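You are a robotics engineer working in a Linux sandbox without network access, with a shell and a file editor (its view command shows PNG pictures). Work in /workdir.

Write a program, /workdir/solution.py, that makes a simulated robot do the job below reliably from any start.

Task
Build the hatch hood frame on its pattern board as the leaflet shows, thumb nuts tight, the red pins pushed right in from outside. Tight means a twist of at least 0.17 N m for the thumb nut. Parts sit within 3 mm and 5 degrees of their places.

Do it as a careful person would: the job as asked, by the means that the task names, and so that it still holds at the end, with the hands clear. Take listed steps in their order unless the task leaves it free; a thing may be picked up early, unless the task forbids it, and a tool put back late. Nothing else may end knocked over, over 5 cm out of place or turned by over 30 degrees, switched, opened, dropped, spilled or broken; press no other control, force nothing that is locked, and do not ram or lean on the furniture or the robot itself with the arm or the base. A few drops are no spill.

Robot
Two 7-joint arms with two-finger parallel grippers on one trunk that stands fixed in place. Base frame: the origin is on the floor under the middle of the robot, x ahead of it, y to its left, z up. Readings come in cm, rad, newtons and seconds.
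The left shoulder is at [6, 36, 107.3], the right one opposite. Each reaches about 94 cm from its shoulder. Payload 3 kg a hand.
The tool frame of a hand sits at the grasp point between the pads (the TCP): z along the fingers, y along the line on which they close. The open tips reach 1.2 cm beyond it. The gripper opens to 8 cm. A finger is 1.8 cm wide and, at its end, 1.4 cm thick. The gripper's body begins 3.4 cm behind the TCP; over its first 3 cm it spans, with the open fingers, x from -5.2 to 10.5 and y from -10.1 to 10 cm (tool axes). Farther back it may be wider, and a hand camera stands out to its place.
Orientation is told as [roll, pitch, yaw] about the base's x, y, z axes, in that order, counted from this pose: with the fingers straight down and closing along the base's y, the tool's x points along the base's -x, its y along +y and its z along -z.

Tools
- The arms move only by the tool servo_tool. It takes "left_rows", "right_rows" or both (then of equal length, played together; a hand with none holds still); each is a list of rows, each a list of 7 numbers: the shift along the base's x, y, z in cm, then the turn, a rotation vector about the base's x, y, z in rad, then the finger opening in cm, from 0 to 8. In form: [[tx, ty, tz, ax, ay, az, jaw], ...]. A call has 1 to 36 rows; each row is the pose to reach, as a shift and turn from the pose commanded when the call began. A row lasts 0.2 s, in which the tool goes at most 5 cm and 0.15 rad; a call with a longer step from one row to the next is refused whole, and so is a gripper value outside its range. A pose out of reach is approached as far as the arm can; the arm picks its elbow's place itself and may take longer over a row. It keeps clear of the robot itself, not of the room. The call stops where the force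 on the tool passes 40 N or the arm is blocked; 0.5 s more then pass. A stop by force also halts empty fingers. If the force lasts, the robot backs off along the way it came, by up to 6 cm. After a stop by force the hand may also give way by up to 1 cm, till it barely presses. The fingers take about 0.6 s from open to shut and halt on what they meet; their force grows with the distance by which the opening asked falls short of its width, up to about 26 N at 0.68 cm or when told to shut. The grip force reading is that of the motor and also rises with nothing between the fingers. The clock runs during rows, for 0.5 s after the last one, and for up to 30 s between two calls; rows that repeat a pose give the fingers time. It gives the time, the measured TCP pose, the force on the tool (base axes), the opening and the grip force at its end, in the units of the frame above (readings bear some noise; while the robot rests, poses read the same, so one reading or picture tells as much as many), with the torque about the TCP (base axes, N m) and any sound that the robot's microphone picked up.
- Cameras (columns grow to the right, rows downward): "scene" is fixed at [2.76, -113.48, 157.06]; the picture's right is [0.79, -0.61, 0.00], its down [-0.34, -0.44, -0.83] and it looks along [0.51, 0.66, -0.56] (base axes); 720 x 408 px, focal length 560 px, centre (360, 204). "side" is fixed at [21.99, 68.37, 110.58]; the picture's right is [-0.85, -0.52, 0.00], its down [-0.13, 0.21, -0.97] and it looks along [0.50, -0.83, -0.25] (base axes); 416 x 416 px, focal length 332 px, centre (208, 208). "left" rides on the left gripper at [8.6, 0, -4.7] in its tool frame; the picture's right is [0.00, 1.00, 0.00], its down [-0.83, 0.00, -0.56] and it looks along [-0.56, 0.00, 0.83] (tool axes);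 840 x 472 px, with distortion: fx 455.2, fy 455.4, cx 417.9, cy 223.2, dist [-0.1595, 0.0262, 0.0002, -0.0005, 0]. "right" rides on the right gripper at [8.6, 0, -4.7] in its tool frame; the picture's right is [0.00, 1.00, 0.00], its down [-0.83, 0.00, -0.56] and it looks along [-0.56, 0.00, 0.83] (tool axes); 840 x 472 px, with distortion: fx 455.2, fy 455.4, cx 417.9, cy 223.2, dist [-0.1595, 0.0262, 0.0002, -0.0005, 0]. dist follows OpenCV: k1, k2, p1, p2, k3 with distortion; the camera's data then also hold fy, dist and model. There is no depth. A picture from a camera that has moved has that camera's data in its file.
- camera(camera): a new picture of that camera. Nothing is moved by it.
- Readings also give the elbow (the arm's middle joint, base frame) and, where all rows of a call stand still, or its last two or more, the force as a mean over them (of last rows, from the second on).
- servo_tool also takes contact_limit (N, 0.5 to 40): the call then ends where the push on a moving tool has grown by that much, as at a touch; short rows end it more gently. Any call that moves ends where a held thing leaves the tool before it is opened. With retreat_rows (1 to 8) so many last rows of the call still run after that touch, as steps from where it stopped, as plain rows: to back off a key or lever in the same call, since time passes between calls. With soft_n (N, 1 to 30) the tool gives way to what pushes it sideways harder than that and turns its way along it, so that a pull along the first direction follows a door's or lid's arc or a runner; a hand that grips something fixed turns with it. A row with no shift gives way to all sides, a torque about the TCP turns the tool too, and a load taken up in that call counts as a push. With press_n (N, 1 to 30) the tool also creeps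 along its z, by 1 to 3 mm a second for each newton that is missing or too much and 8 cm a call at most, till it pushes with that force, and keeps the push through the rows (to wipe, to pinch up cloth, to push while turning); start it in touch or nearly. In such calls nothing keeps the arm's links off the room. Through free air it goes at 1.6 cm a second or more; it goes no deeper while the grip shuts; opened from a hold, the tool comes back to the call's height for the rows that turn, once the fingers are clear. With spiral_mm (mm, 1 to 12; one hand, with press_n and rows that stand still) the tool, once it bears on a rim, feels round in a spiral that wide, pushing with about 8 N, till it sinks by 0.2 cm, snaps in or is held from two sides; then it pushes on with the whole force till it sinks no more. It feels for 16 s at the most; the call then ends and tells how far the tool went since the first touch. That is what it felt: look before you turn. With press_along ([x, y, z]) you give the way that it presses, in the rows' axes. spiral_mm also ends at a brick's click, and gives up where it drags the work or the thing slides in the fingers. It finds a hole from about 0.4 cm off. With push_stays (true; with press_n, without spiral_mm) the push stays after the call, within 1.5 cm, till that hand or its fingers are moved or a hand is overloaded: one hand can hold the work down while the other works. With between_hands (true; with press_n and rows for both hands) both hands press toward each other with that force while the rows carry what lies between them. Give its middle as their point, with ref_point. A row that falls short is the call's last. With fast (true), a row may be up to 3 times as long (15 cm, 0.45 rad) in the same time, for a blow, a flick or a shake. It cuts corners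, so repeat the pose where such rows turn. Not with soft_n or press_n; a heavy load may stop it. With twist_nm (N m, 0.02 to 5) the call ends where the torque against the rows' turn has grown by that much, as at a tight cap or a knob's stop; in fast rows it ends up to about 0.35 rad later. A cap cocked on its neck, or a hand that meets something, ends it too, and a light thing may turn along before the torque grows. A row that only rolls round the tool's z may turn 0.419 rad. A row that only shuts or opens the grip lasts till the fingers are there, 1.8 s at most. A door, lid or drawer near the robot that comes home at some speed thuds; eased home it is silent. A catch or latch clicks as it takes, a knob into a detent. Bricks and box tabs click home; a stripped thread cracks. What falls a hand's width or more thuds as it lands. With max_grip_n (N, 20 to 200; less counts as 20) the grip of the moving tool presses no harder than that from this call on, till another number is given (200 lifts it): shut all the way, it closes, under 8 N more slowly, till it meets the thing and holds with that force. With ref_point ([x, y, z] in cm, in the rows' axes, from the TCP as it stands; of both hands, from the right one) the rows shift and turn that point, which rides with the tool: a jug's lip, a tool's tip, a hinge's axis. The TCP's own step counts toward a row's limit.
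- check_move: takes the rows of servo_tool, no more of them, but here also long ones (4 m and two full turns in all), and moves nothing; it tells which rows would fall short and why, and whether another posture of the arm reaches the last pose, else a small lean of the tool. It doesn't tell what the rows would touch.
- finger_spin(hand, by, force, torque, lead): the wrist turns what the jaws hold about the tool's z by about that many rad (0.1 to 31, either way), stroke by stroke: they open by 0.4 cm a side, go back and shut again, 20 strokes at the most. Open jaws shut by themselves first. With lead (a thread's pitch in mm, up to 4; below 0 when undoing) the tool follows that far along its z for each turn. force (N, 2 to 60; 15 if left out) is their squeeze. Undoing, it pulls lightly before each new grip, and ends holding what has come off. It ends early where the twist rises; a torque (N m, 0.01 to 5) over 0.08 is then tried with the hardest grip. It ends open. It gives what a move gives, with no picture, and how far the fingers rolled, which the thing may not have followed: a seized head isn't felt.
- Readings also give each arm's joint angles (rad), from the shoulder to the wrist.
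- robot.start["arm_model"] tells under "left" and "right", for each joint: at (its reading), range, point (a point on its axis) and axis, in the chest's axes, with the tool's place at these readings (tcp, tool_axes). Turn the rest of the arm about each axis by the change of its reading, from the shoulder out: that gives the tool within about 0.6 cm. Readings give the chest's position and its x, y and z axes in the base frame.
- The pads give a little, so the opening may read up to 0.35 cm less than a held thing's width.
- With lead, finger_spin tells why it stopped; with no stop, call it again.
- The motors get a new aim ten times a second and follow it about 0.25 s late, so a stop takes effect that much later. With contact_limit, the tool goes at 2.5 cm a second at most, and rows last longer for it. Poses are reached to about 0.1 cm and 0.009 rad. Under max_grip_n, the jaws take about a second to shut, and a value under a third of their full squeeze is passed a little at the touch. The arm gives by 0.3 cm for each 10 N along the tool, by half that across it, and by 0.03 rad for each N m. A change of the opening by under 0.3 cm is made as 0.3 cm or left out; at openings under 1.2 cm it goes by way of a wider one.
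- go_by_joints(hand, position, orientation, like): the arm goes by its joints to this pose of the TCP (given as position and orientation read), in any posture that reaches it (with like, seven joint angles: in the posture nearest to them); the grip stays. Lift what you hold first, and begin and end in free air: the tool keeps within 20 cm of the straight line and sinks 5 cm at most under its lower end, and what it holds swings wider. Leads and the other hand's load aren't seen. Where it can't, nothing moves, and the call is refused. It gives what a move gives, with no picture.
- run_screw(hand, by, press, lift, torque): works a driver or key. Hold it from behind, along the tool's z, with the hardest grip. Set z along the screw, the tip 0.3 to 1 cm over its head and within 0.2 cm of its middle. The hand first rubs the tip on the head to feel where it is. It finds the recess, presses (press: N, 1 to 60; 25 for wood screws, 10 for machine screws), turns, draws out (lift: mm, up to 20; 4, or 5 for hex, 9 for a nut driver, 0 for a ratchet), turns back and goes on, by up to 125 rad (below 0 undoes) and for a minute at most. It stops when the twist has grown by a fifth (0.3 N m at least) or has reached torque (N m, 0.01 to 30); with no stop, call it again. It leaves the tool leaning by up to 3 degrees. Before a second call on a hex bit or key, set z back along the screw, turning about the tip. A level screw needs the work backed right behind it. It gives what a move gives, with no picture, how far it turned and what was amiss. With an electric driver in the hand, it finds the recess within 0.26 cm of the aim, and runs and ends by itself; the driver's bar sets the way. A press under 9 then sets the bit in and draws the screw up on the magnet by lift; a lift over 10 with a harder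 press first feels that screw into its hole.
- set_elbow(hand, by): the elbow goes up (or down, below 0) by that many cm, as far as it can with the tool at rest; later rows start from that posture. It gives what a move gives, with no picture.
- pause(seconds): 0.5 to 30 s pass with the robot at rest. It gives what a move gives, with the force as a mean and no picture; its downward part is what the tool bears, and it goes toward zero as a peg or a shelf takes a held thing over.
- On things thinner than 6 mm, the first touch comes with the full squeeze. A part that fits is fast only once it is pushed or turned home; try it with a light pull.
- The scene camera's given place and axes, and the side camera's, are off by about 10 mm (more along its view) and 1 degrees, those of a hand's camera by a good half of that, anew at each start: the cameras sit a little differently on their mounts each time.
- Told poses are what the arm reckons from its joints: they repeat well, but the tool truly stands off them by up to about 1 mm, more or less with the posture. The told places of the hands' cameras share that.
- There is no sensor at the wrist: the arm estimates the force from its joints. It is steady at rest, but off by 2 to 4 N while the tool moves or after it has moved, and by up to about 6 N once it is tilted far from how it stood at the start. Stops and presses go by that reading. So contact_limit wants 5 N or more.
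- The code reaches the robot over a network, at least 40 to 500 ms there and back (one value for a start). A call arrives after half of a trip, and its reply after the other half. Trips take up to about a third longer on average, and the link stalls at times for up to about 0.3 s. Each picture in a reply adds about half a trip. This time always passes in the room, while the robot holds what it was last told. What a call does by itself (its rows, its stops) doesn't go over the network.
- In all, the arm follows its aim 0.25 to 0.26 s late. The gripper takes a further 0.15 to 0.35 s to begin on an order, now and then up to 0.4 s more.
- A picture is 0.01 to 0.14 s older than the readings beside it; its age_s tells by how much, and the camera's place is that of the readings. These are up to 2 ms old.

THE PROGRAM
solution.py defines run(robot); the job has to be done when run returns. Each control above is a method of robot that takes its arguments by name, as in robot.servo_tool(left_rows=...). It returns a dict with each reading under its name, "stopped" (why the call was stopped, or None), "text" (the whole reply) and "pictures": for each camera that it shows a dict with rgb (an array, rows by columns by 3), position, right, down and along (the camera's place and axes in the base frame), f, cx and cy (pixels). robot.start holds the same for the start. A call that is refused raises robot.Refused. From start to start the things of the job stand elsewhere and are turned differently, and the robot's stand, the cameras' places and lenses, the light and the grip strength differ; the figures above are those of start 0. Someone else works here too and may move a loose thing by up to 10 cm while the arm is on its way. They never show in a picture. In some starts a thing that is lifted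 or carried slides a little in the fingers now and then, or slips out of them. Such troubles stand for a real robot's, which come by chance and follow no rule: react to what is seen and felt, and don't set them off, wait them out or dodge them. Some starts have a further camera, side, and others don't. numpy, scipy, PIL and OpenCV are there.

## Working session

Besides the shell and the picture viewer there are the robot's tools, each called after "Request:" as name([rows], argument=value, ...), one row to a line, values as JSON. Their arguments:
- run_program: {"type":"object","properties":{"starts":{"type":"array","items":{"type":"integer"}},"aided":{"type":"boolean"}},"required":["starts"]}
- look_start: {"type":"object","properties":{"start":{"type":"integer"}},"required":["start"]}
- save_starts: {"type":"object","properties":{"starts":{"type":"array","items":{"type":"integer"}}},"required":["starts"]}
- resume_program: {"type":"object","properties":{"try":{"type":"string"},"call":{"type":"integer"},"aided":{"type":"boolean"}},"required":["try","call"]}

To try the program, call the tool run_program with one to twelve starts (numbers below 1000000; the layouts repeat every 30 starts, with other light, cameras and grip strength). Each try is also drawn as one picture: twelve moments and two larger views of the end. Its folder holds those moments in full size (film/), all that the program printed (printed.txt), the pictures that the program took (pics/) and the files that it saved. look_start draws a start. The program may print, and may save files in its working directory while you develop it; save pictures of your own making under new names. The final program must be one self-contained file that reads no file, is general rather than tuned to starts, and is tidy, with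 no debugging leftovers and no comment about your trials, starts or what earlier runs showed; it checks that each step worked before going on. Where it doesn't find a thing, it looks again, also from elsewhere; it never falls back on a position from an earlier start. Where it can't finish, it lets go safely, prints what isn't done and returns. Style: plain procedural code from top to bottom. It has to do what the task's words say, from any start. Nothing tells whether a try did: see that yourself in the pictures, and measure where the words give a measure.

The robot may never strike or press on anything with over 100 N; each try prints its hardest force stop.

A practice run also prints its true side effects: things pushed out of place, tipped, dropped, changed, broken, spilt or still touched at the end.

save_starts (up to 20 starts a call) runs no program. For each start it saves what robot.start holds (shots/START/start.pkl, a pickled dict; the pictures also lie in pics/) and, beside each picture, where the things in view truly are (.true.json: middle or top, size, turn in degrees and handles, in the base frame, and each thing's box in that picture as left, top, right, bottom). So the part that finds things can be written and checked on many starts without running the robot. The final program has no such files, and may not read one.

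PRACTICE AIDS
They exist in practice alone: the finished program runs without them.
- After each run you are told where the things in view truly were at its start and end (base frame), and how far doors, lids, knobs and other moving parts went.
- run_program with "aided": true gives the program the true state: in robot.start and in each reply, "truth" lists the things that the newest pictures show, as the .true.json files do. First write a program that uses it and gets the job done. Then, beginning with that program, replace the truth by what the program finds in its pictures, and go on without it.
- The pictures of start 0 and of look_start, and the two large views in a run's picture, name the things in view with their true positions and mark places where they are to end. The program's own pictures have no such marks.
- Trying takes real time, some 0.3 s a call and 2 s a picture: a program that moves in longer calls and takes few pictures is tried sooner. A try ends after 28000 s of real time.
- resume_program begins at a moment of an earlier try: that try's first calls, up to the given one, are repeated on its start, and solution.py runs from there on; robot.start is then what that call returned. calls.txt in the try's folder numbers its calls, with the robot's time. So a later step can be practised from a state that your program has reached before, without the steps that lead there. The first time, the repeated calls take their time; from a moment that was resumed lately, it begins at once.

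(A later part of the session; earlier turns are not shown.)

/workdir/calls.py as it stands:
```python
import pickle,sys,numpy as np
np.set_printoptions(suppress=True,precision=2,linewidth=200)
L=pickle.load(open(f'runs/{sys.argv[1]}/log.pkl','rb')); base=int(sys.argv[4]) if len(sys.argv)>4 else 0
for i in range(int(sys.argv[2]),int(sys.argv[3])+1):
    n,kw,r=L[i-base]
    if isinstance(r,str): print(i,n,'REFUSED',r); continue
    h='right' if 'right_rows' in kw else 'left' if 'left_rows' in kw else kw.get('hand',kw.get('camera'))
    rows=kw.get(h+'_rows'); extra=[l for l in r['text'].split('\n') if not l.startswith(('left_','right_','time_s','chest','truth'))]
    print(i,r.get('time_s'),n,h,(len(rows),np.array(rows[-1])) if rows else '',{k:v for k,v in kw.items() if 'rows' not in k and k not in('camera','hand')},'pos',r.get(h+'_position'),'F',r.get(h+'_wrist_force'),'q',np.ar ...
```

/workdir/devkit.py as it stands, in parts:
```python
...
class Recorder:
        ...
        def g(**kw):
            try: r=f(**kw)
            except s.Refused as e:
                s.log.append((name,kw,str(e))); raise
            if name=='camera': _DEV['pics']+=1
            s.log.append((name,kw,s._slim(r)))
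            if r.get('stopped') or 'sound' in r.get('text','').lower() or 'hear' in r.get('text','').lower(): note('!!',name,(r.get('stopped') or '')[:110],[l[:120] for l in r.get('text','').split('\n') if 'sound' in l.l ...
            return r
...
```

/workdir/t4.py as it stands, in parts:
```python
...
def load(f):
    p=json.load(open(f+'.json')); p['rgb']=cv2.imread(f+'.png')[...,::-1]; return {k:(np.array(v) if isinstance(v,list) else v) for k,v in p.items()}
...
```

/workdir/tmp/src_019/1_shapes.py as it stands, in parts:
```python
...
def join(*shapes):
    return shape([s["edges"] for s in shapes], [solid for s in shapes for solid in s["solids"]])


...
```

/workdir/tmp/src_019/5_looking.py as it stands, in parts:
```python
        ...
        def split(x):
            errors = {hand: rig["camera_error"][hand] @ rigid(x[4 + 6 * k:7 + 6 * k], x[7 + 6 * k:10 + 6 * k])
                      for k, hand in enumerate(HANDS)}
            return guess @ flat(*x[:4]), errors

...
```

```bash
cd /workdir && export OMP_NUM_THREADS=1 OPENBLAS_NUM_THREADS=1; cat t32.py; python t32.py 020; python t32.py 016;  awk '$1>=745 && $1<=830' runs/020_start20/notes.txt | grep -vE "!!|cand|anchor" | cut -c1-200
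```

```text
from lib import *
import sys,os,re
for d in sorted(sum([glob.glob(f'runs/{r}*') for r in sys.argv[1:]],[])):
    run=d[5:]
    if not os.path.exists(d+'/s6.pkl'): continue
    load_state(run+'/s6'); B=inv(bench['board']); o=run
    tries={}; cur=None
    for l in open(d+'/notes.txt'):
        w=l.split()
        if len(w)>6 and w[3]=='=====plan': cur=tuple(w[4:7])
        if len(w)>4 and w[3]=='pushed': tries[cur]=tries.get(cur,0)+1
    for sx in (1,-1):
        f=[transform(B@built('mount',(sx*5.8,s*13,0))['pose'],(5.2,0,0)) for s in SIGNS]
        pg=[transform(B@built('pad',(0,s*13,0))['pose'],(8.3*sx*np.sign((B@built('pad',(0,s*13,0))['pose'])[0,0]),0,0)) for s in SIGNS]
        o+=' | y %.2f %.2f peg %.2f %.2f gap %.2f tries %s'%(f[0][1]-13,f[1][1]+13,pg[0][1]-13,pg[1][1]+13,f[0][1]-f[1][1]-26,tries.get(('bow',str(sx),'0')))
    print(o,'| pins',[v for k,v in tries.items() if k[0]=='pin'],'nuts',[v for k,v in tries.items() if k[0]=='nut'],'m',[v for k,v in tries.items() if k[0]=='mount'])
020_start17 | y 0.14 -0.03 peg 0.12 -0.00 gap 0.17 tries 1 | y 0.08 -0.02 peg 0.11 0.03 gap 0.10 tries 1 | pins [1, 1, 1, 1] nuts [2, 2, 2, 1] m [3, 1, 1, 1]
020_start18 | y 0.12 -0.07 peg 0.07 -0.11 gap 0.18 tries None | y 0.02 -0.06 peg 0.10 -0.04 gap 0.07 tries None | pins [] nuts [1, 2, 1] m [1, 1, 1, 1]
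020_start19 | y 0.06 -0.04 peg -0.01 0.03 gap 0.10 tries 1 | y -0.01 0.00 peg 0.07 -0.02 gap -0.01 tries 1 | pins [1, 1, 1, 1] nuts [1, 2, 2, 1] m [1, 1, 1, 1]
020_start20 | y 0.11 0.02 peg -0.06 0.02 gap 0.09 tries 1 | y -0.03 0.08 peg -0.00 0.02 gap -0.10 tries 14 | pins [2, 1, 1, 1] nuts [2, 1, 1, 1] m [1, 1, 1, 1]
020_start21 | y 0.09 0.02 peg 0.12 -0.00 gap 0.07 tries 1 | y 0.05 0.01 peg 0.12 -0.03 gap 0.04 tries 1 | pins [1, 2, 1] nuts [1, 1, 1, 1] m [1, 1, 1, 1]
020_start22 | y -0.04 0.03 peg 0.00 -0.05 gap -0.08 tries 1 | y 0.02 0.07 peg 0.04 0.08 gap -0.05 tries 1 | pins [1, 1, 1, 1] nuts [1, 1, 1, 1] m [1, 1, 1, 1]
020_start24 | y 0.03 -0.03 peg -0.03 -0.07 gap 0.05 tries 1 | y 0.04 -0.02 peg -0.01 0.00 gap 0.06 tries 1 | pins [1, 1, 1, 1] nuts [1, 1, 1, 1] m [1, 1, 1, 1]
020_start25 | y 0.11 0.03 peg 0.01 -0.02 gap 0.09 tries 1 | y -0.01 0.01 peg 0.03 -0.04 gap -0.02 tries 1 | pins [2, 1, 2, 1] nuts [1, 2, 1, 1] m [1, 1, 1, 1]
020_start26 | y 0.07 -0.07 peg 0.06 -0.10 gap 0.14 tries 1 | y 0.09 0.03 peg 0.09 -0.09 gap 0.06 tries 1 | pins [2, 1, 1, 2] nuts [1, 1, 2, 1] m [1, 1, 1, 1]
016_start10 | y 0.05 -0.04 peg 0.05 -0.03 gap 0.09 tries None | y 0.02 -0.04 peg 0.04 -0.05 gap 0.06 tries None | pins [] nuts [1, 1] m [1, 1, 1, 1]
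016_start11 | y -0.01 -0.06 peg 0.05 -0.07 gap 0.06 tries None | y 0.00 -0.02 peg -0.06 -0.07 gap 0.02 tries None | pins [] nuts [1, 2] m [1, 1, 1, 1]
016_start12 | y -0.04 -0.02 peg -0.02 0.00 gap -0.02 tries 1 | y -0.02 -0.06 peg 0.05 -0.02 gap 0.04 tries None | pins [] nuts [1, 2, 1, 1] m [1, 1, 1, 1]
016_start13 | y 0.17 -0.03 peg 0.13 -0.00 gap 0.19 tries None | y -0.03 -0.03 peg -0.00 -0.01 gap 0.00 tries None | pins [] nuts [2, 2, 1, 1] m [1, 1, 1, 1]
016_start14 | y 0.05 -0.02 peg 0.03 -0.01 gap 0.08 tries None | y -0.04 -0.02 peg 0.02 -0.09 gap -0.01 tries None | pins [] nuts [2] m [1, 1, 1, 1]
016_start16 | y -0.00 0.01 peg 0.05 0.03 gap -0.01 tries None | y 0.02 0.09 peg 0.04 0.05 gap -0.06 tries None | pins [] nuts [2] m [1, 1, 1, 1]
016_start3 | y 0.00 -0.03 peg 0.02 -0.02 gap 0.03 tries None | y 0.08 0.00 peg 0.06 -0.01 gap 0.07 tries None | pins [] nuts [2, 1] m [1, 1, 1, 1]
016_start7 | y -0.05 -0.01 peg 0.01 -0.02 gap -0.04 tries 1 | y -0.04 0.00 peg -0.03 -0.06 gap -0.04 tries 1 | pins [] nuts [1, 2, 1, 2] m [1, 1, 1, 1]
016_start8 | y 0.02 -0.00 peg -0.02 -0.08 gap 0.02 tries None | y -0.04 0.04 peg -0.04 0.03 gap -0.08 tries None | pins [] nuts [1, 2, 1, 1] m [1, 1, 1, 1]
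016_start9 | y 0.07 0.01 peg 0.00 -0.01 gap 0.06 tries None | y -0.05 -0.04 peg -0.03 -0.00 gap -0.01 tries None | pins [] nuts [1, 17] m [1, 1, 1, 1]
 745   1747 p136 measure bow 0.555 1033 [ 0.114 -0.088  0.019 -0.003 -0.016 -0.   ] near 0.55 far 0.55 colour 1.00
 745   1747 p136 align [ 0.114 -0.087 -1.519] [-0.003 -0.016  0.001]
 747   1749 p137 measure bow 0.568 579 [ 0.016 -0.144  0.077 -0.005 -0.004 -0.001] near 0.57 far 0.57 colour 1.00
 747   1749 p137 align [ 0.016 -0.144 -0.077] [-0.005 -0.004  0.001]
 749   1750 p138 measure bow 0.575 581 [ 0.004 -0.045 -0.038 -0.002  0.002  0.   ] near 0.57 far 0.57 colour 1.00
 749   1750 p138 align [ 0.004 -0.045  0.038] [-0.002  0.002 -0.   ]
 750   1753 p138 feel False 0.151 [-1.5 -0.6  0.2]
 750   1753 p138 pushed 0.001
 751   1753 p139 measure bow 0.502 524 [ 0.035 -0.112  0.14  -0.008 -0.004  0.003] near 0.50 far 0.54 colour 1.00
 751   1753 p139 seated [ 0.039 -0.157  0.01 ] [-0.009 -0.002 -0.003]
 757   1766 p141 measure bow 0.593 1207 [-0.044  0.13   0.049  0.005  0.001 -0.003] near 0.59 far 0.60 colour 1.00
 757   1766 p141 built bow True [-0.005 -0.027 -0.037] [-0.004 -0.001 -0.   ]
 757   1766 p141 truth [86.8, -11.0, 85.7]/-90.0 [74.0, 24.9, 83.6]/0.0
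 757   1766 p141 STATE s11
 757   1766 p141 =====plan bow -1 0 left watched [ 0.     0.    15.     3.142  0.     1.571] from [73.956 24.771 74.703  0.     0.     1.57 ] to [ 64.874 -11.151  76.803   0.      0.      0.005] False
 759   1771 p142 measure bow 0.606 168 [ 0.092  0.044 -0.039  0.     0.     0.002] near 0.61 far 0.59 colour 1.00
 761   1775 p142 feel False -0.043 [-1.9 -1.   1.4]
 762   1777 p142 shut 2.16 35.9 [-1.8 -1.1  1.7]
 770   1797 p144 measure bow 0.577 1084 [ 0.183 -0.337 -0.187  0.013 -0.008 -0.001] near 0.58 far 0.58 colour 1.00
 770   1797 p144 align [-0.184  0.336 -1.313] [-0.013  0.008  0.001]
 772   1799 p145 measure bow 0.592 599 [ 0.019 -0.069  0.008 -0.004  0.004 -0.   ] near 0.59 far 0.59 colour 1.00
 772   1799 p145 align [-0.02   0.069 -0.008] [ 0.004 -0.004  0.   ]
 774   1801 p146 measure bow 0.576 601 [ 0.002 -0.111 -0.034 -0.005 -0.002  0.   ] near 0.58 far 0.58 colour 1.00
 774   1801 p146 align [-0.003  0.111  0.034] [ 0.005  0.002 -0.   ]
 776   1802 p147 measure bow 0.577 603 [ 0.008  0.012  0.018 -0.001 -0.004 -0.001] near 0.58 far 0.57 colour 1.00
 776   1802 p147 align [-0.008 -0.012 -0.018] [0.001 0.004 0.001]
 777   1804 p147 feel True 2.801 [-0.8 -2.1 -1.3]
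 778   1806 p147 feel True 2.771 [-0.6 -1.7 -0.8]
 778   1806 p147 pushed 2.621
 778   1806 p147 not seated 2.621 [-0.008 -0.012 -3.318] [0.001 0.004 0.001]
 784   1820 p149 measure bow 0.584 1103 [-0.036  0.171 -0.042  0.012  0.005  0.001] near 0.58 far 0.58 colour 1.00
 784   1820 p149 align [ 0.028 -0.182  0.024] [-0.011 -0.001  0.   ]
 786   1822 p150 measure bow 0.569 554 [ 0.035 -0.043 -0.022 -0.004 -0.003 -0.001] near 0.57 far 0.58 colour 1.00
 786   1822 p150 align [-0.036  0.043  0.022] [0.004 0.003 0.001]
 788   1824 p151 measure bow 0.567 549 [ 0.045 -0.036  0.043 -0.004 -0.003 -0.001] near 0.57 far 0.57 colour 1.00
 788   1824 p151 align [-0.045  0.036 -0.043] [0.004 0.003 0.001]
 790   1825 p152 measure bow 0.57 549 [-0.066 -0.006 -0.005 -0.002  0.004 -0.001] near 0.57 far 0.57 colour 1.00
 790   1825 p152 align [0.066 0.006 0.005] [ 0.002 -0.004  0.001]
 791   1827 p152 feel True 2.734 [-0.5 -1.7 -2.3]
 792   1828 p152 feel True 2.474 [-0.9 -2.1 -3.2]
 793   1830 p152 feel True 2.404 [-1.6 -2.4 -3.3]
 794   1847 p152 spiral 1.874 ['chest position: [-0.01, -0.01, 107.31]', 'chest axes: [[1.0, 0.0, 0.0001], [0.0, 1.0, 0.0002], [-0.0001, -0.0002, 1.0]]']
 794   1847 p152 pushed 1.874
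 794   1847 p152 not seated 1.874 [ 0.066  0.006 -3.295] [ 0.002 -0.004  0.001]
 800   1862 p154 measure bow 0.592 1191 [-0.376  0.329 -0.318 -0.001  0.041  0.006] near 0.59 far 0.59 colour 1.00
 800   1862 p154 align [-0.042 -0.101  0.315] [-0.026 -0.061  0.003]
 802   1865 p155 measure bow 0.566 581 [-0.059 -0.106  0.014 -0.005  0.004  0.003] near 0.57 far 0.57 colour 1.00
 802   1865 p155 align [ 0.059  0.107 -0.014] [ 0.005 -0.004 -0.003]
 804   1866 p156 measure bow 0.548 582 [ 0.058  0.005  0.007 -0.003 -0.002 -0.002] near 0.55 far 0.57 colour 1.00
 804   1866 p156 align [-0.058 -0.005 -0.007] [0.003 0.002 0.002]
 806   1868 p157 measure bow 0.559 583 [ 0.013 -0.047 -0.024 -0.003 -0.001 -0.001] near 0.56 far 0.57 colour 1.00
 806   1868 p157 align [-0.013  0.047  0.024] [0.003 0.001 0.001]
 807   1870 p157 feel True 2.223 [-1.3 -1.6 -0.3]
 808   1871 p157 feel True 2.233 [-0.1 -3.5 -2.5]
 809   1889 p157 spiral 1.613 ['chest position: [-0.01, -0.01, 107.31]', 'chest axes: [[1.0, 0.0, 0.0001], [0.0, 1.0, 0.0002], [-0.0001, -0.0002, 1.0]]']
 809   1889 p157 pushed 1.613
 809   1889 p157 not seated 1.613 [-0.013  0.047 -3.276] [0.003 0.001 0.001]
 816   1899 p159 measure bow 0.544 1110 [ 0.037 -0.387  0.059 -0.02  -0.014  0.003] near 0.54 far 0.54 colour 1.00
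 816   1899 p159 align [-0.018 -0.106 -0.025] [-0.02   0.012 -0.004]
 818   1901 p160 measure bow 0.544 573 [ 0.021 -0.013  0.048  0.001  0.     0.003] near 0.54 far 0.55 colour 1.00
 818   1901 p160 align [-0.021  0.013 -0.048] [-0.001 -0.    -0.003]
 819   1903 p160 feel True 2.258 [-0.5 -2.4 -2.4]
 820   1904 p160 feel True 2.218 [-1.5 -3.9 -1.8]
 821   1922 p160 spiral 1.868 ['chest position: [-0.01, 0.0, 107.31]', 'chest axes: [[1.0, 0.0, 0.0001], [0.0, 1.0, 0.0001], [-0.0001, -0.0001, 1.0]]']
 821   1922 p160 pushed 1.868
 821   1922 p160 not seated 1.868 [-0.021  0.013 -3.348] [-0.001 -0.    -0.003]
 828   1930 p162 measure bow 0.599 1086 [-0.833 -0.337  0.032 -0.001  0.049 -0.006] near 0.60 far 0.60 colour 1.00
 828   1930 p162 TROUBLE the bow did not go in
 828   1930 p162 truth [86.8, -11.0, 85.7]/-90.0 [65.2, -11.2, 89.0]/-91.0
 828   1930 p162 STATE t1930
```

```bash
cd /workdir && export OMP_NUM_THREADS=1 OPENBLAS_NUM_THREADS=1; awk '$1>=850 && $1<=1085' runs/020_start20/notes.txt | grep -E "pushed|spiral|feel|seated|truth|plan" | cut -c1-140; python calls.py 020_start20 791 794; python - <<'E'
import pickle
L=pickle.load(open('/workdir/runs/020_start20/log.pkl','rb'))
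for i in (777,778,793,794,807,808,809):
    print(i,L[i][2]['text'].split('\n')[0][:400], L[i][2]['left_ft_torque'],L[i][2]['left_wrist_force'])
E
```

```text
 858   2029 p170 feel True 2.836 [-0.4 -1.3 -1. ]
 859   2030 p170 feel True 2.816 [ 0.1 -1.1 -1.9]
 859   2030 p170 pushed 2.666
 859   2030 p170 not seated 2.666 [-0.031  0.008 -3.32 ] [ 0.    -0.001 -0.001]
 871   2052 p174 feel True 2.626 [-1.5 -0.9 -1.6]
 872   2053 p174 feel True 2.596 [-0.9 -0.1 -1.3]
 873   2070 p174 spiral 2.056 ['chest position: [-0.01, 0.01, 107.31]', 'chest axes: [[1.0, 0.0, 0.0001], [0.0, 1.0, 0.0], [-0.0001, 0.0, 1.
 873   2070 p174 pushed 2.056
 873   2070 p174 not seated 2.056 [ 0.009 -0.057 -3.353] [-0.004  0.002 -0.   ]
 885   2093 p178 feel True 2.246 [-0.7 -0.6 -1.9]
 886   2094 p178 feel True 2.246 [-0.6 -2.3 -0.8]
 887   2110 p178 spiral 1.556 ['chest axes: [[1.0, 0.0, -0.0001], [0.0, 1.0, 0.0001], [0.0001, -0.0001, 1.0]]', 'stopped in row 3 (left hand
 887   2110 p178 pushed 1.556
 887   2110 p178 not seated 1.556 [-0.023 -0.005 -3.299] [0.001 0.001 0.003]
 905   2137 p185 feel True 2.701 [-1.3 -3.  -0.9]
 906   2138 p185 feel True 2.651 [-0.5 -2.8 -0.7]
 907   2154 p185 spiral 1.901 ['chest axes: [[1.0, 0.0, -0.0001], [0.0, 1.0, 0.0], [0.0001, 0.0, 1.0]]', 'stopped in row 3 (left hand): it s
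 907   2154 p185 pushed 1.901
 907   2154 p185 not seated 1.901 [ 0.051  0.021 -3.275] [ 0.003 -0.    -0.003]
 914   2169 p187 truth [86.8, -11.0, 85.7]/-90.0 [64.9, -11.4, 89.0]/-90.0
 917   2182 p187 feel True 1.787 [-2.1 -0.4 -1.6]
 918   2184 p187 feel True 1.777 [-0.9 -0.8 -2.7]
 929   2220 p191 =====plan bow -1 0 left watched [ 0.     0.    15.     3.142  0.     1.571] from [73.955 24.836 74.703  0.     0.     1.575
 933   2246 p192 feel False -0.023 [-0.5  0.9  1.4]
 949   2274 p197 feel True 2.744 [ 0.2 -1.7 -1.8]
 950   2275 p197 feel True 2.704 [-0.5 -3.6 -1.4]
 950   2275 p197 pushed 2.554
 950   2275 p197 not seated 2.554 [ 0.016 -0.033 -3.278] [-0.002 -0.002 -0.002]
 966   2300 p203 feel True 2.561 [-0.7 -1.3 -1. ]
 967   2302 p203 feel True 2.531 [ 0.9 -3.7  0.4]
 968   2319 p203 spiral 1.821 ['chest axes: [[1.0, 0.0, -0.0001], [0.0, 1.0, 0.0001], [0.0001, -0.0001, 1.0]]', 'stopped in row 3 (left hand
 968   2319 p203 pushed 1.821
 968   2319 p203 not seated 1.821 [ 0.025 -0.025 -3.272] [-0.001 -0.001 -0.001]
 988   2343 p211 feel True 2.94 [-0.2 -0.1 -1.5]
 989   2344 p211 feel True 2.73 [-0.4  2.4 -0.4]
 990   2346 p211 feel True 2.66 [-1.6  0.6 -2.4]
 991   2356 p211 spiral 1.84 ['chest axes: [[1.0, 0.0, -0.0001], [0.0, 1.0, 0.0], [0.0001, 0.0, 1.0]]', 'stopped in row 3 (left hand): it sa
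 991   2356 p211 pushed 1.84
 991   2356 p211 not seated 1.84 [-0.021  0.095 -3.32 ] [ 0.003  0.002 -0.003]
1011   2380 p219 feel True 2.63 [-0.9 -2.4 -0.4]
1012   2381 p219 feel True 2.5 [-0.3 -1.5 -1.3]
1013   2383 p219 feel True 2.5 [ 0.  -2.  -0.5]
1014   2400 p219 spiral 1.72 ['chest position: [-0.02, 0.01, 107.31]', 'chest axes: [[1.0, 0.0, 0.0002], [0.0, 1.0, 0.0], [-0.0002, 0.0, 1.0
1014   2400 p219 pushed 1.72
1014   2400 p219 not seated 1.72 [-0.003 -0.042 -3.305] [-0.001 -0.003 -0.001]
1016   2401 p220 truth [86.8, -11.0, 85.7]/-90.0 [65.0, -11.4, 88.8]/-90.0
1019   2417 p220 feel True 1.554 [ 2.1 -0.2 -2.4]
1020   2419 p220 feel False -0.016 [ 0.3  0.6 -1.4]
1031   2455 p224 =====plan bow -1 0 left watched [ 0.     0.    15.    -3.142  0.    -1.571] from [73.843 24.781 74.703  0.     0.    -1.567
1035   2481 p225 feel False 0.047 [ 0.3 -0.2  2.1]
1057   2514 p233 feel True 2.653 [ 1.6  1.8 -1.4]
1058   2516 p233 feel True 1.293 [ 0.7 -0.2 -1.1]
1059   2517 p233 feel True 1.283 [-0.1 -0.3 -1.3]
1059   2517 p233 pushed 1.133
1059   2517 p233 not seated 1.133 [ 0.027  0.083 -3.245] [ 0.005 -0.003 -0.007]
1069   2539 p236 feel False 0.233 [-0.2  0.6  2.8]
1070   2540 p236 pushed 0.083
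1071   2540 p237 seated [ 0.023  0.072 -0.094] [-0.    -0.002  0.   ]
1077   2554 p239 truth [86.8, -11.0, 85.7]/-90.0 [64.7, -11.0, 85.7]/-90.0
1077   2554 p239 =====plan pin 1 1 right shift [-1.75   0.     0.58   3.142  0.     3.142] from [ 57.053 -39.712  74.643   0.      0.      1
1081   2572 p240 feel False 0.067 [-0.2  1.6  0.5]
791 1827.1 servo_tool left (10, array([ 0.  ,  0.  , -3.44, -0.  , -0.  ,  0.  ,  0.  ])) {'contact_limit': 10} pos [64.8, -10.79, 94.61] F [-0.5, -1.7, -2.3] q [ 0.58  0.78  0.13  1.23 -0.09  1.14 -0.86] left joints allow a turn about the tool's z of: [2.967, -3.142] stopped in row 5 (left hand): the force on the tool changed by as much as was asked; the commanded pose now lies on the row's line, as far along as the tool got
792 1828.5 servo_tool left (8, array([ 0.  ,  0.  , -2.73, -0.  , -0.  ,  0.  ,  0.  ])) {'contact_limit': 10} pos [64.7, -11.0, 94.35] F [-0.9, -2.1, -3.2] q [ 0.59  0.79  0.13  1.23 -0.09  1.13 -0.85] left joints allow a turn about the tool's z of: [2.967, -3.142] stopped in row 4 (left hand): the force on the tool changed by as much as was asked; the commanded pose now lies on the row's line, as far along as the tool got
793 1830.0 servo_tool left (8, array([ 0.  ,  0.  , -2.47, -0.  , -0.  ,  0.  ,  0.  ])) {'contact_limit': 10} pos [64.7, -11.08, 94.28] F [-1.6, -2.4, -3.3] q [ 0.59  0.79  0.13  1.23 -0.09  1.13 -0.85] left joints allow a turn about the tool's z of: [2.967, -3.142] stopped in row 4 (left hand): the force on the tool changed by as much as was asked; the commanded pose now lies on the row's line, as far along as the tool got
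794 1847.2 servo_tool left (3, array([0., 0., 0., 0., 0., 0., 0.])) {'press_n': 10, 'spiral_mm': 3, 'press_along': [-0.0, -0.0, -1.0]} pos [65.5, -11.32, 93.9] F [-3.2, -8.9, 6.6] q [ 0.59  0.86  0.13  1.1  -0.11  1.22 -0.85] left joints allow a turn about the tool's z of: [2.967, -3.142] the left tool went since the first touch: [0.82, -0.17, -0.31]
777 time_s: 1804.2 [-0.19, 0.02, 0.17] [-0.8, -2.1, -1.3]
778 time_s: 1805.6 [-0.07, 0.05, 0.15] [-0.6, -1.7, -0.8]
793 time_s: 1830.0 [-0.02, -0.07, 0.11] [-1.6, -2.4, -3.3]
794 time_s: 1847.2 [-0.03, 0.05, 0.21] [-3.2, -8.9, 6.6]
807 time_s: 1869.9 [-0.09, -0.05, 0.13] [-1.3, -1.6, -0.3]
808 time_s: 1871.3 [0.03, 0.0, 0.09] [-0.1, -3.5, -2.5]
809 time_s: 1888.8 [0.07, -0.14, 0.01] [-0.2, -8.6, 4.1]
```

```bash
cd /workdir && for s in 17 19 20 22 24 25 26; do echo == $s; grep -E "=====plan.*(drag|batten)|found batten|found mount" runs/020_start$s/notes.txt | cut -c1-230; done
```

```text
== 17
  78    183 p33 =====plan pad 0 1 left drag [-8.404 -0.143  2.712 -3.142  0.3   -2.199] from [72.539 19.061 74.07   0.     0.    -0.006] to [75.831 11.157 74.07   0.     0.    -0.001] True
 167    371 p53 found mount 0.664 [ 71.034 -11.003  75.224   0.003   0.002   0.01 ]
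 220    476 p65 found mount 0.677 [ 70.816 -11.289  75.22    0.003   0.001   0.023]
 936   1971 p175 =====plan batten 0 1 right fit [-4.5    0.     1.4    3.142  0.     3.142] from [ 74.    -37.537  74.07    0.      0.     -0.049] to [75.821 -5.318 92.97   0.     0.    -0.003] False
 957   2006 p183 =====plan batten 0 0 right fit [-4.5    0.     1.4    3.142  0.     3.142] from [ 75.704 -41.859  74.07    0.      0.      0.012] to [ 75.811 -10.818  92.97    0.      0.     -0.003] False
 976   2035 p190 =====plan batten 0 -1 right drag [-11.8    -0.      1.4     3.142   0.     -2.742] from [ 73.673 -32.558  74.07    0.      0.     -0.046] to [ 68.673 -40.058  74.07    0.      0.     -0.046] True
 994   2077 p196 found batten 0.741 [ 68.294 -35.455  74.202  -0.019   0.002  -2.808]
 994   2077 p196 =====plan batten 0 -1 right fit [ 4.5   -0.     1.4    3.142  0.    -0.   ] from [ 68.296 -35.465  74.07    0.      0.     -2.808] to [ 75.801 -16.318  92.97    0.      0.      3.138] False
== 19
  71    168 p31 =====plan pad 0 1 left drag [-8.404 -0.143  2.712 -3.142  0.3   -2.199] from [84.039 17.63  73.97   0.     0.     0.05 ] to [75.039 12.63  73.97   0.     0.     0.05 ] True
 128    303 p47 found mount 0.455 [66.006 15.267 74.042 -0.015  0.006  3.112]
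 203    456 p67 =====plan mount -1 -1 right drag [-0.561  0.     1.572  3.142 -0.45  -0.   ] from [ 88.179 -53.013  73.97    0.      0.     -0.185] to [ 79.179 -50.013  73.97    0.      0.     -0.185] True
 830   1744 p151 =====plan batten 0 1 right fit [-4.5    0.     1.4    3.142  0.     3.142] from [ 76.035 -42.718  73.97    0.      0.     -0.   ] to [75.841 -5.417 92.87   0.     0.     0.001] False
 845   1772 p156 =====plan batten 0 0 right fit [-4.5    0.     1.4    3.142  0.     3.142] from [ 84.122 -38.43   73.97    0.      0.     -0.044] to [ 75.833 -10.917  92.87    0.      0.      0.001] False
 862   1799 p162 =====plan batten 0 -1 right drag [-11.8    -0.      1.4     3.142   0.     -2.742] from [ 74.099 -33.012  73.97    0.      0.      0.107] to [ 69.099 -38.012  73.97    0.      0.      0.107] True
 880   1839 p168 found batten 0.853 [ 68.682 -34.084  73.997  -0.014  -0.002  -2.718]
 880   1839 p168 =====plan batten 0 -1 right fit [ 4.5   -0.     1.4    3.142  0.    -0.   ] from [ 68.686 -34.09   73.997   0.      0.     -2.718] to [ 75.826 -16.417  92.87    0.      0.     -3.141] False
== 20
 190    569 p69 =====plan pad 0 1 left drag [-8.3   -0.     2.5   -3.142  0.    -1.885] from [73.987 17.878 73.903  0.     0.    -0.001] to [73.987 12.878 73.903  0.     0.    -0.001] True
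1219   2844 p274 =====plan batten 0 1 right fit [-4.5    0.     1.4    3.142  0.     3.142] from [ 76.009 -43.021  73.903   0.      0.     -0.002] to [75.858 -5.63  92.803  0.     0.     0.002] False
1236   2874 p280 =====plan batten 0 0 right fit [-4.5    0.     1.4    3.142  0.     3.142] from [ 79.794 -38.276  73.903   0.      0.      0.018] to [ 75.876 -11.13   92.803   0.      0.      0.002] False
1255   2903 p287 =====plan batten 0 -1 right drag [-11.8    -0.      1.4     3.142   0.     -2.742] from [ 73.989 -33.595  73.903   0.      0.     -0.024] to [ 68.989 -41.095  73.903   0.      0.     -0.024] True
1273   2945 p293 found batten 0.871 [ 68.631 -36.65   73.924  -0.     -0.002   0.362]
1273   2945 p293 =====plan batten 0 -1 right fit [-4.5    0.     1.4    3.142  0.     3.142] from [ 68.63  -36.65   73.903   0.      0.      0.362] to [ 75.894 -16.63   92.803   0.      0.      0.002] False
== 22
  75    180 p32 =====plan pad 0 1 left drag [-8.355 -0.169  2.712  3.142  0.3   -1.885] from [73.233 19.126 74.089  0.     0.     0.006] to [72.016 10.983 74.089  0.     0.    -0.007] True
 791   1760 p141 =====plan batten 0 1 right fit [-4.5    0.     1.4    3.142  0.     3.142] from [ 80.311 -37.351  74.089   0.      0.      0.15 ] to [75.916 -5.573 92.989  0.     0.    -0.011] False
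 812   1795 p149 =====plan batten 0 0 right fit [-4.5    0.     1.4    3.142  0.     3.142] from [ 74.997 -42.957  74.089   0.      0.     -0.012] to [ 75.868 -11.073  92.989   0.      0.     -0.011] False
 829   1824 p155 =====plan batten 0 -1 right shift [ 0.234  0.     1.656  3.142 -0.4    3.142] from [ 74.318 -31.064  74.089   0.      0.     -0.007] to [ 65.318 -38.564  74.089   0.      0.     -0.007] True
 840   1844 p157 =====plan batten 0 -1 right fit [-4.5    0.     1.4    3.142  0.     3.142] from [ 65.318 -38.499  74.089   0.      0.     -0.007] to [ 75.82  -16.573  92.989   0.      0.     -0.011] False
== 24
  72    180 p31 =====plan pad 0 1 left drag [-8.376 -0.233  2.763 -3.142  0.42  -1.885] from [79.345 17.704 74.021  0.     0.    -0.115] to [70.345 12.704 74.021  0.     0.    -0.115] True
 759   1656 p133 =====plan batten 0 1 right fit [-4.5    0.     1.4    3.142  0.     3.142] from [ 73.012 -38.198  74.021   0.      0.      0.059] to [75.727 -5.529 92.921  0.     0.    -0.   ] False
 774   1685 p138 =====plan batten 0 0 right fit [-4.5    0.     1.4    3.142  0.     3.142] from [ 76.061 -44.122  74.021   0.      0.      0.01 ] to [ 75.758 -11.029  92.921   0.      0.     -0.   ] False
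 789   1712 p143 =====plan batten 0 -1 right drag [-11.8    -0.      1.4     3.142   0.     -2.742] from [ 74.597 -31.913  74.021   0.      0.      0.065] to [ 69.597 -39.413  74.021   0.      0.      0.065] True
 807   1755 p149 found batten 0.801 [ 68.997 -34.907  74.089  -0.013  -0.001  -2.698]
 807   1755 p149 =====plan batten 0 -1 right fit [ 4.5   -0.     1.4    3.142  0.    -0.   ] from [ 69.    -34.913  74.021   0.      0.     -2.698] to [ 75.789 -16.529  92.921   0.      0.      3.141] False
== 25
  71    161 p31 =====plan pad 0 1 left drag [-8.404 -0.143  2.712 -3.142  0.3   -2.199] from [84.66  17.343 73.938  0.     0.     0.114] to [75.685 11.06  73.938  0.     0.     0.003] True
 116    244 p45 found mount 0.609 [ 68.563 -53.225  73.916   0.003   0.005   1.534]
 172    340 p62 =====plan mount -1 -1 right drag [ 3.3    0.339  2.299 -3.142 -0.6   -1.571] from [ 92.907 -46.355  73.938   0.      0.      1.385] to [ 87.907 -53.855  73.938   0.      0.      1.385] True
 190    381 p68 found mount 0.641 [ 87.456 -55.696  73.885   0.007   0.005   1.38 ]
 925   1862 p160 =====plan batten 0 1 right fit [-4.5    0.     1.4    3.142  0.     3.142] from [ 75.904 -38.494  73.938   0.      0.      0.06 ] to [75.777 -5.388 92.838  0.     0.     0.004] False
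 944   1891 p167 =====plan batten 0 0 right fit [-4.5    0.     1.4    3.142  0.     3.142] from [ 75.788 -43.685  73.938   0.      0.      0.049] to [ 75.795 -10.888  92.838   0.      0.      0.004] False
 963   1919 p174 =====plan batten 0 -1 right drag [-11.8    -0.      1.4     3.142   0.     -2.742] from [ 75.005 -32.072  73.938   0.      0.      0.071] to [ 70.005 -39.572  73.938   0.      0.      0.071] True
 981   1959 p180 found batten 0.832 [ 69.343 -35.068  74.005  -0.005  -0.003  -2.691]
 981   1959 p180 =====plan batten 0 -1 right fit [ 4.5   -0.     1.4    3.142  0.    -0.   ] from [ 69.346 -35.07   73.938   0.      0.     -2.691] to [ 75.813 -16.388  92.838   0.      0.     -3.138] False
== 26
  82    188 p35 =====plan pad 0 1 left drag [-8.355 -0.169  2.712  3.142  0.3   -1.885] from [77.528 18.374 74.048  0.     0.    -0.024] to [71.809 11.04  74.048  0.     0.    -0.   ] True
 886   1790 p153 =====plan batten 0 1 right fit [-4.5    0.     1.4    3.142  0.     3.142] from [ 75.983 -42.781  74.048   0.      0.     -0.001] to [75.836 -5.487 92.948  0.     0.    -0.004] False
 909   1823 p162 =====plan batten 0 0 right fit [-4.5    0.     1.4    3.142  0.     3.142] from [ 76.026 -38.344  74.048   0.      0.      0.056] to [ 75.826 -10.987  92.948   0.      0.     -0.004] False
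 924   1846 p167 =====plan batten 0 -1 right drag [-11.8    -0.      1.4     3.142   0.     -2.742] from [ 73.477 -33.257  74.048   0.      0.      0.055] to [ 68.477 -40.757  74.048   0.      0.      0.055] True
 943   1888 p173 found batten 0.838 [ 67.751 -36.295  74.102   0.      0.001  -2.708]
 943   1888 p173 =====plan batten 0 -1 right fit [ 4.5   -0.     1.4    3.142  0.    -0.   ] from [ 67.75  -36.295  74.048   0.      0.     -2.708] to [ 75.816 -16.487  92.948   0.      0.      3.137] False
```

```bash
cd /workdir && awk '$1>=130 && $1<=260' runs/020_start17/notes.txt | grep -vE "!!|cand|anchor" | cut -c1-200; awk '$1>=370 && $1<=475' runs/020_start25/notes.txt | grep -E "stroke" | cut -c1-200
```

```text
 138    310 p46 measure mount 0.833 174 [ 0.068  0.084  0.131  0.003  0.002 -0.002] near 0.83 far 0.83 colour 1.00
 138    310 p46 align [-0.068 -0.084 -1.631] [-0.003 -0.002  0.002]
 140    312 p47 measure mount 0.777 77 [-0.038  0.02   0.    -0.001  0.002 -0.003] near 0.78 far 0.78 colour 1.00
 140    312 p47 align [ 0.038 -0.02  -0.   ] [ 0.001 -0.002  0.003]
 141    315 p47 feel True 1.114 [-1.   2.9 -0.8]
 142    316 p47 feel True 0.804 [-2.2  2.7  0. ]
 143    318 p47 feel True 0.784 [-1.6  3.3 -0.1]
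 143    318 p47 pushed 0.634
 143    318 p47 not seated 0.634 [ 0.038 -0.02  -2.3  ] [ 0.001 -0.002  0.003]
 150    325 p49 measure mount 0.798 106 [-0.234 -0.006  1.358  0.     0.281 -0.001] near 0.16 far 0.80 colour 1.00
 150    325 p49 align [ 0.269 -0.017 -1.359] [-0.    -0.283  0.004]
 150    325 p49 TROUBLE the mount can't be fitted as it is held
 150    325 p49 truth [89.4, -50.4, 75.6]/55.0 [69.4, -56.7, 75.6]/107.0 [75.6, -49.8, 75.6]/-106.0 [84.4, 2.1, 80.8]/-90.0
 150    325 p49 STATE t324
 154    335 p49 feel True 0.713 [-0.9  3.7 -0.9]
 155    336 p49 feel True 0.703 [-1.3  4.3 -0.6]
 167    371 p53 found mount 0.664 [ 71.034 -11.003  75.224   0.003   0.002   0.01 ]
 167    371 p53 =====plan mount 1 1 left watched [ 4.813  0.     2.398  3.142 -0.7   -0.   ] from [ 71.037 -11.006  75.27    0.      0.      0.01 ] to [81.623  2.209 76.47   0.     0.    -0.001] False
 172    388 p54 measure mount 0.716 277 [-0.005 -0.267 -0.023  0.     0.     0.013] near 0.72 far 0.72 colour 1.00
 174    392 p54 feel False -0.13 [-2.5  2.6  0.1]
 175    394 p54 shut 1.93 28.2 [-3.2  2.6  0.3]
 183    406 p56 measure mount 0.862 186 [-0.005  0.054  0.097 -0.     0.003 -0.004] near 0.86 far 0.86 colour 1.00
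 183    406 p56 align [ 0.005 -0.054 -1.597] [ 0.    -0.003  0.004]
 185    408 p57 measure mount 0.821 77 [-0.003  0.004  0.04  -0.001  0.007 -0.001] near 0.82 far 0.82 colour 1.00
 185    408 p57 align [ 0.003 -0.004 -0.04 ] [ 0.001 -0.007  0.001]
 186    411 p57 feel True 1.274 [-1.3  3.  -2.5]
 187    412 p57 feel True 0.694 [-1.7  3.6 -1.3]
 188    414 p57 feel False 0.704 [-1.9  5.2  5.9]
 189    415 p57 pushed 0.554
 189    415 p57 not seated 0.554 [ 0.003 -0.004 -2.34 ] [ 0.001 -0.007  0.001]
 196    422 p59 measure mount 0.161 194 [ 0.126 -0.19  -0.293  0.002 -0.017  0.003] near 0.16 far 0.86 colour 0.33
 202    427 p61 measure mount 0.158 199 [ 0.133 -0.181 -0.302  0.002 -0.022  0.004] near 0.16 far 0.82 colour 0.33
 202    427 p61 TROUBLE the mount has slipped
 202    427 p61 truth [89.4, -50.4, 75.6]/55.0 [69.4, -56.7, 75.6]/107.0 [75.6, -49.8, 75.6]/-106.0 [84.2, 2.1, 81.0]/-90.0
 202    427 p61 STATE t427
 206    438 p61 feel True 0.712 [0.9 1.2 0.1]
 207    440 p61 feel True 0.712 [0.6 1.7 0.5]
 220    476 p65 found mount 0.677 [ 70.816 -11.289  75.22    0.003   0.001   0.023]
 220    476 p65 =====plan mount 1 1 left watched [ 4.813  0.     2.398  3.142 -0.7   -0.   ] from [ 70.817 -11.292  75.27    0.      0.      0.023] to [81.623  2.209 76.47   0.     0.    -0.001] False
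 225    493 p66 measure mount 0.729 279 [-0.048 -0.284 -0.021  0.     0.     0.014] near 0.73 far 0.73 colour 1.00
 227    497 p66 feel False -0.128 [-2.1  2.4 -0.3]
 228    499 p66 shut 1.93 28.0 [-3.2  2.5  0.3]
 236    511 p68 measure mount 0.855 182 [ 0.031  0.066  0.098  0.004  0.004 -0.005] near 0.86 far 0.85 colour 1.00
 236    511 p68 align [-0.031 -0.066 -1.598] [-0.004 -0.004  0.005]
 238    513 p69 measure mount 0.802 77 [ 0.004 -0.012  0.035 -0.002  0.007  0.   ] near 0.80 far 0.80 colour 1.00
 238    513 p69 align [-0.004  0.012 -0.035] [ 0.002 -0.007 -0.   ]
 239    516 p69 feel False 0.235 [-2.9  5.5  3. ]
 240    517 p69 pushed 0.085
 241    517 p70 measure mount 0.564 60 [-0.015  0.025 -0.     0.003  0.    -0.003] near 0.56 far 0.57 colour 1.00
 241    517 p70 seated [ 0.011 -0.014 -0.085] [-0.001 -0.007  0.002]
 244    520 p71 measure mount 0.718 269 [ 0.022  0.032  0.007 -0.002  0.001  0.009] near 0.72 far 0.73 colour 0.50
 244    520 p71 built mount True [-0.011 -0.046 -0.092] [ 0.001 -0.008 -0.006]
 244    520 p71 truth [89.4, -50.4, 75.6]/55.0 [69.4, -56.7, 75.6]/107.0 [75.6, -49.8, 75.6]/-106.0 [84.3, 2.1, 78.0]/-90.0
 244    520 p71 STATE s3
 244    520 p71 =====plan mount 1 -1 right fit [5.023 0.    2.312 3.142 0.3   3.142] from [ 73.083 -48.84   74.07    0.      0.     -0.285] to [ 81.555 -23.851  76.47    0.      0.     -0.001] False
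 249    537 p72 measure mount 0.637 374 [-0.005  0.018  0.009  0.     0.    -0.001] near 0.64 far 0.64 colour 1.00
 251    541 p72 feel False 0.036 [-0.8 -0.7  0.5]
 252    543 p72 shut 1.93 27.9 [-0.2 -0.8  0. ]
 255    549 p73 measure mount 0.64 279 [-0.088 -0.02   0.07   0.001 -0.004  0.002] near 0.64 far 0.64 colour 0.33
 255    549 p73 align [ 0.088  0.02  -1.57 ] [-0.001  0.004 -0.002]
 257    550 p74 measure mount 0.63 277 [ 0.028 -0.019 -0.031 -0.002  0.    -0.005] near 0.63 far 0.63 colour 0.67
 257    550 p74 align [-0.028  0.019  0.031] [ 0.002 -0.     0.005]
 258    553 p74 feel False 0.226 [-3.8 -2.3  2.5]
 259    554 p74 pushed 0.076
 260    554 p75 measure mount 0.582 277 [ 0.022  0.01  -0.017  0.001  0.004  0.002] near 0.58 far 0.58 colour 0.50
 260    554 p75 seated [-0.051  0.009 -0.059] [ 0.001 -0.005  0.003]
 371    742 p82 stroke [2.32, 2.32, 2.28, 2.16] [0.32, 0.17, 0.28] [6.2 3.9 1.5] 23.8
 377    755 p82 stroke [2.32, 2.3, 2.28, 2.18] [0.38, 0.04, 0.37] [ 2.8  5.6 -0.9] 23.4
 383    768 p82 stroke [2.32, 2.3, 2.28, 2.16] [0.29, 0.11, 0.22] [4.  4.3 0.3] 23.3
 389    781 p82 stroke [2.32, 2.3, 2.28, 2.16] [0.34, 0.12, 0.28] [2.7 5.7 0.6] 23.7
 395    794 p82 stroke [2.32, 2.28, 2.3, 2.16] [0.42, 0.05, 0.27] [1.8 5.2 0.8] 24.9
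 401    807 p82 stroke [2.32, 2.3, 2.3, 2.16] [0.17, 0.07, 0.31] [ 6.5  4.7 -0.4] 23.6
 407    819 p82 stroke [2.32, 2.28, 2.3, 2.16] [0.48, 0.14, 0.22] [2.1 4.8 1.6] 23.5
 413    832 p82 stroke [2.32, 2.28, 2.3, 2.16] [0.38, 0.28, 0.17] [ 5.6  3.4 -0.2] 23.3
 419    845 p82 stroke [2.32, 2.28, 2.32, 2.16] [0.2, 0.13, 0.13] [3.9 6.8 1.5] 23.7
 425    857 p82 stroke [2.32, 2.28, 2.32, 2.18] [0.51, 0.24, 0.08] [6.3 4.2 0.9] 23.9
 431    870 p82 stroke [2.32, 2.28, 2.32, 2.18] [0.34, 0.12, 0.0] [ 5.3  2.9 -1.7] 25.3
 437    883 p82 stroke [2.32, 2.28, 2.32, 2.18] [0.44, 0.17, 0.09] [ 4.   4.7 -1. ] 23.6
 443    895 p82 stroke [2.32, 2.26, 2.32, 2.18] [0.41, 0.17, 0.1] [ 7.   4.6 -1.3] 25.0
 455    924 p86 strokes left 16 0.563 [ 0.24  -0.381  0.   ] -1.387 [-0.442 -0.082  0.   ]
 463    945 p87 stroke [2.32, 2.26, 2.32, 2.2] [0.28, 0.07, -0.06] [4.3 4.7 0.1] 24.8
 469    956 p87 stroke [2.32, 2.18, 2.26, 2.32] [-0.29, 0.21, 0.11] [4.5 1.3 0.3] 28.6
```

```bash
cd /workdir && cat > t33.py <<'E'
import glob,re,numpy as np,sys
np.set_printoptions(suppress=True,precision=2,linewidth=220)
for f in sorted(sum([glob.glob(f'runs/{r}*/notes.txt') for r in sys.argv[1:]],[])):
    S=[];head=None
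    def flush():
        if S:
            G=np.array([s[0] for s in S]);T=np.array([s[1] for s in S])
            rise=np.array([max(g[j]-g[i] for i in range(4) for j in range(i+1,4)) for g in G]); drop=np.array([max(g[i]-g[j] for i in range(4) for j in range(i+1,4)) for g in G])
            k=int(np.argmax(rise>0.05)) if (rise>0.05).any() else len(S)
            print(f[5:17],head,'n',len(S),'first rise',k,'| free: maxdrop %.2f maxrise %.2f medT %.2f maxT %.2f'%(drop[:max(k-1,1)].max(),rise[:max(k-1,1)].max(),np.median(T[:max(k,1)]),T[:max(k-1,1)].max()),'| drops',drop[max(k-2,0):],'T',T[max(k-2,0):].max(1))
    for l in open(f):
        w=l.split()
        if len(w)<5: continue
        if w[3]=='strokes': flush(); S=[]; head=' '.join(w[4:6])
        if w[3]=='stroke':
            m=re.findall(r'\[(.*?)\]',l); S.append((eval('['+m[0]+']'),eval('['+m[1]+']')))
    flush()
E
python t33.py 020
```

```text
020_start17/ left 16 n 21 first rise 19 | free: maxdrop 0.06 maxrise 0.00 medT -0.09 maxT 0.16 | drops [0.   0.   0.12 0.14] T [-0.12  0.09  0.51  0.12]
020_start17/ right 37 n 10 first rise 8 | free: maxdrop 0.06 maxrise 0.00 medT 0.07 maxT 0.17 | drops [0.02 0.   0.02 0.06] T [0.07 0.22 0.28 0.21]
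020_start17/ left 37 n 10 first rise 8 | free: maxdrop 0.09 maxrise 0.00 medT -0.13 maxT 0.00 | drops [0.   0.   0.14 0.09] T [ 0.   -0.07 -0.21  0.29]
020_start17/ right 37 n 10 first rise 8 | free: maxdrop 0.00 maxrise 0.00 medT 0.07 maxT 0.18 | drops [ 0.    0.02 -0.03  0.14] T [0.1  0.14 0.36 0.43]
020_start18/ left 16 n 22 first rise 20 | free: maxdrop 0.11 maxrise 0.00 medT 0.09 maxT 0.38 | drops [0.   0.16 0.14 0.16] T [0.14 0.44 0.28 0.41]
020_start18/ right 37 n 10 first rise 8 | free: maxdrop 0.02 maxrise 0.00 medT 0.06 maxT 0.13 | drops [0.   0.11 0.14 0.1 ] T [0.09 0.17 0.31 0.23]
020_start18/ left 37 n 10 first rise 8 | free: maxdrop 0.00 maxrise 0.00 medT 0.04 maxT 0.25 | drops [0.   0.   0.   0.16] T [0.08 0.14 0.27 0.23]
020_start19/ left 16 n 21 first rise 19 | free: maxdrop 0.00 maxrise 0.00 medT 0.04 maxT 0.19 | drops [0.   0.   0.1  0.13] T [0.07 0.09 0.21 0.45]
020_start19/ right 37 n 10 first rise 8 | free: maxdrop 0.03 maxrise 0.00 medT 0.09 maxT 0.17 | drops [0.   0.   0.03 0.13] T [0.15 0.17 0.43 0.28]
020_start19/ left 37 n 10 first rise 8 | free: maxdrop 0.03 maxrise 0.00 medT 0.11 maxT 0.19 | drops [0.03 0.   0.1  0.13] T [0.11 0.14 0.3  0.33]
020_start19/ right 37 n 10 first rise 8 | free: maxdrop 0.03 maxrise 0.00 medT 0.11 maxT 0.21 | drops [0.  0.  0.1 0.1] T [0.17 0.2  0.34 0.36]
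020_start20/ left 16 n 22 first rise 20 | free: maxdrop 0.09 maxrise 0.02 medT 0.05 maxT 0.24 | drops [0.   0.09 0.09 0.09] T [0.12 0.22 0.37 0.41]
020_start20/ right 37 n 10 first rise 8 | free: maxdrop 0.04 maxrise 0.00 medT 0.06 maxT 0.23 | drops [0.   0.   0.   0.07] T [0.12 0.28 0.34 0.39]
020_start20/ left 37 n 10 first rise 8 | free: maxdrop 0.00 maxrise 0.00 medT 0.04 maxT 0.15 | drops [0.   0.   0.02 0.13] T [0.06 0.06 0.36 0.26]
020_start20/ right 37 n 10 first rise 8 | free: maxdrop 0.07 maxrise 0.00 medT 0.06 maxT 0.19 | drops [0.   0.   0.   0.09] T [0.18 0.27 0.11 0.33]
020_start21/ left 16 n 21 first rise 19 | free: maxdrop 0.10 maxrise 0.00 medT 0.06 maxT 0.19 | drops [0.  0.  0.  0.1] T [0.19 0.06 0.29 0.17]
020_start21/ right 37 n 10 first rise 8 | free: maxdrop 0.08 maxrise 0.00 medT 0.05 maxT 0.18 | drops [0.   0.   0.12 0.12] T [0.06 0.09 0.12 0.39]
020_start21/ left 37 n 10 first rise 8 | free: maxdrop 0.12 maxrise 0.00 medT 0.03 maxT 0.22 | drops [0.   0.   0.1  0.12] T [0.17 0.06 0.12 0.22]
020_start21/ right 27 n 13 first rise 11 | free: maxdrop 0.12 maxrise 0.00 medT 0.08 maxT 0.21 | drops [0.12 0.12 0.09 0.12] T [0.19 0.18 0.49 0.3 ]
020_start22/ left 16 n 21 first rise 19 | free: maxdrop 0.06 maxrise 0.00 medT 0.10 maxT 0.28 | drops [0.   0.   0.07 0.05] T [0.23 0.29 0.42 0.36]
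020_start22/ right 37 n 10 first rise 8 | free: maxdrop 0.06 maxrise 0.00 medT 0.18 maxT 0.38 | drops [0.   0.   0.02 0.05] T [0.38 0.29 0.36 0.31]
020_start22/ left 37 n 10 first rise 8 | free: maxdrop 0.03 maxrise 0.00 medT 0.01 maxT 0.12 | drops [0.   0.   0.13 0.08] T [0.07 0.04 0.23 0.17]
020_start22/ right 37 n 10 first rise 8 | free: maxdrop 0.03 maxrise 0.00 medT 0.21 maxT 0.31 | drops [0.   0.   0.13 0.05] T [0.16 0.24 0.38 0.35]
020_start24/ left 16 n 21 first rise 19 | free: maxdrop 0.02 maxrise 0.00 medT 0.22 maxT 0.41 | drops [0.   0.   0.13 0.12] T [0.25 0.3  0.88 0.66]
020_start24/ right 37 n 10 first rise 8 | free: maxdrop 0.01 maxrise 0.00 medT 0.01 maxT 0.14 | drops [0.01 0.   0.14 0.09] T [0.08 0.11 0.08 0.32]
020_start24/ left 37 n 10 first rise 8 | free: maxdrop 0.02 maxrise 0.00 medT 0.23 maxT 0.35 | drops [0.02 0.04 0.07 0.14] T [0.24 0.3  0.34 0.57]
020_start24/ right 37 n 10 first rise 8 | free: maxdrop 0.02 maxrise 0.00 medT -0.04 maxT 0.10 | drops [0.   0.02 0.14 0.07] T [-0.08  0.15  0.33  0.17]
020_start25/ left 16 n 34 first rise 33 | free: maxdrop 0.16 maxrise 0.04 medT 0.12 maxT 0.51 | drops [0.14 0.14 0.14] T [0.34 0.44 0.41]
020_start25/ left 16 n 2 first rise 0 | free: maxdrop 0.12 maxrise 0.06 medT 0.07 maxT 0.28 | drops [0.12 0.14] T [0.28 0.21]
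020_start25/ right 37 n 10 first rise 8 | free: maxdrop 0.10 maxrise 0.00 medT 0.03 maxT 0.17 | drops [0.   0.   0.12 0.08] T [0.09 0.08 0.29 0.29]
020_start25/ left 37 n 10 first rise 8 | free: maxdrop 0.02 maxrise 0.00 medT -0.01 maxT 0.13 | drops [0.02 0.06 0.12 0.14] T [ 0.04 -0.12  0.04  0.25]
020_start25/ right 37 n 10 first rise 8 | free: maxdrop 0.00 maxrise 0.00 medT 0.01 maxT 0.09 | drops [0.   0.   0.02 0.16] T [0.06 0.04 0.33 0.29]
020_start26/ left 16 n 33 first rise 31 | free: maxdrop 0.16 maxrise 0.04 medT -0.05 maxT 0.37 | drops [0.12 0.11 0.12 0.11] T [0.26 0.2  0.32 0.5 ]
020_start26/ right 37 n 10 first rise 8 | free: maxdrop 0.07 maxrise 0.00 medT 0.05 maxT 0.19 | drops [0.   0.   0.12 0.11] T [0.19 0.24 0.22 0.4 ]
020_start26/ left 37 n 10 first rise 8 | free: maxdrop 0.01 maxrise 0.00 medT -0.06 maxT 0.12 | drops [0.01 0.01 0.12 0.09] T [-0.06 -0.01  0.34  0.28]
020_start26/ right 37 n 10 first rise 8 | free: maxdrop 0.01 maxrise 0.00 medT 0.07 maxT 0.22 | drops [0.   0.04 0.09 0.13] T [0.14 0.26 0.16 0.37]
```

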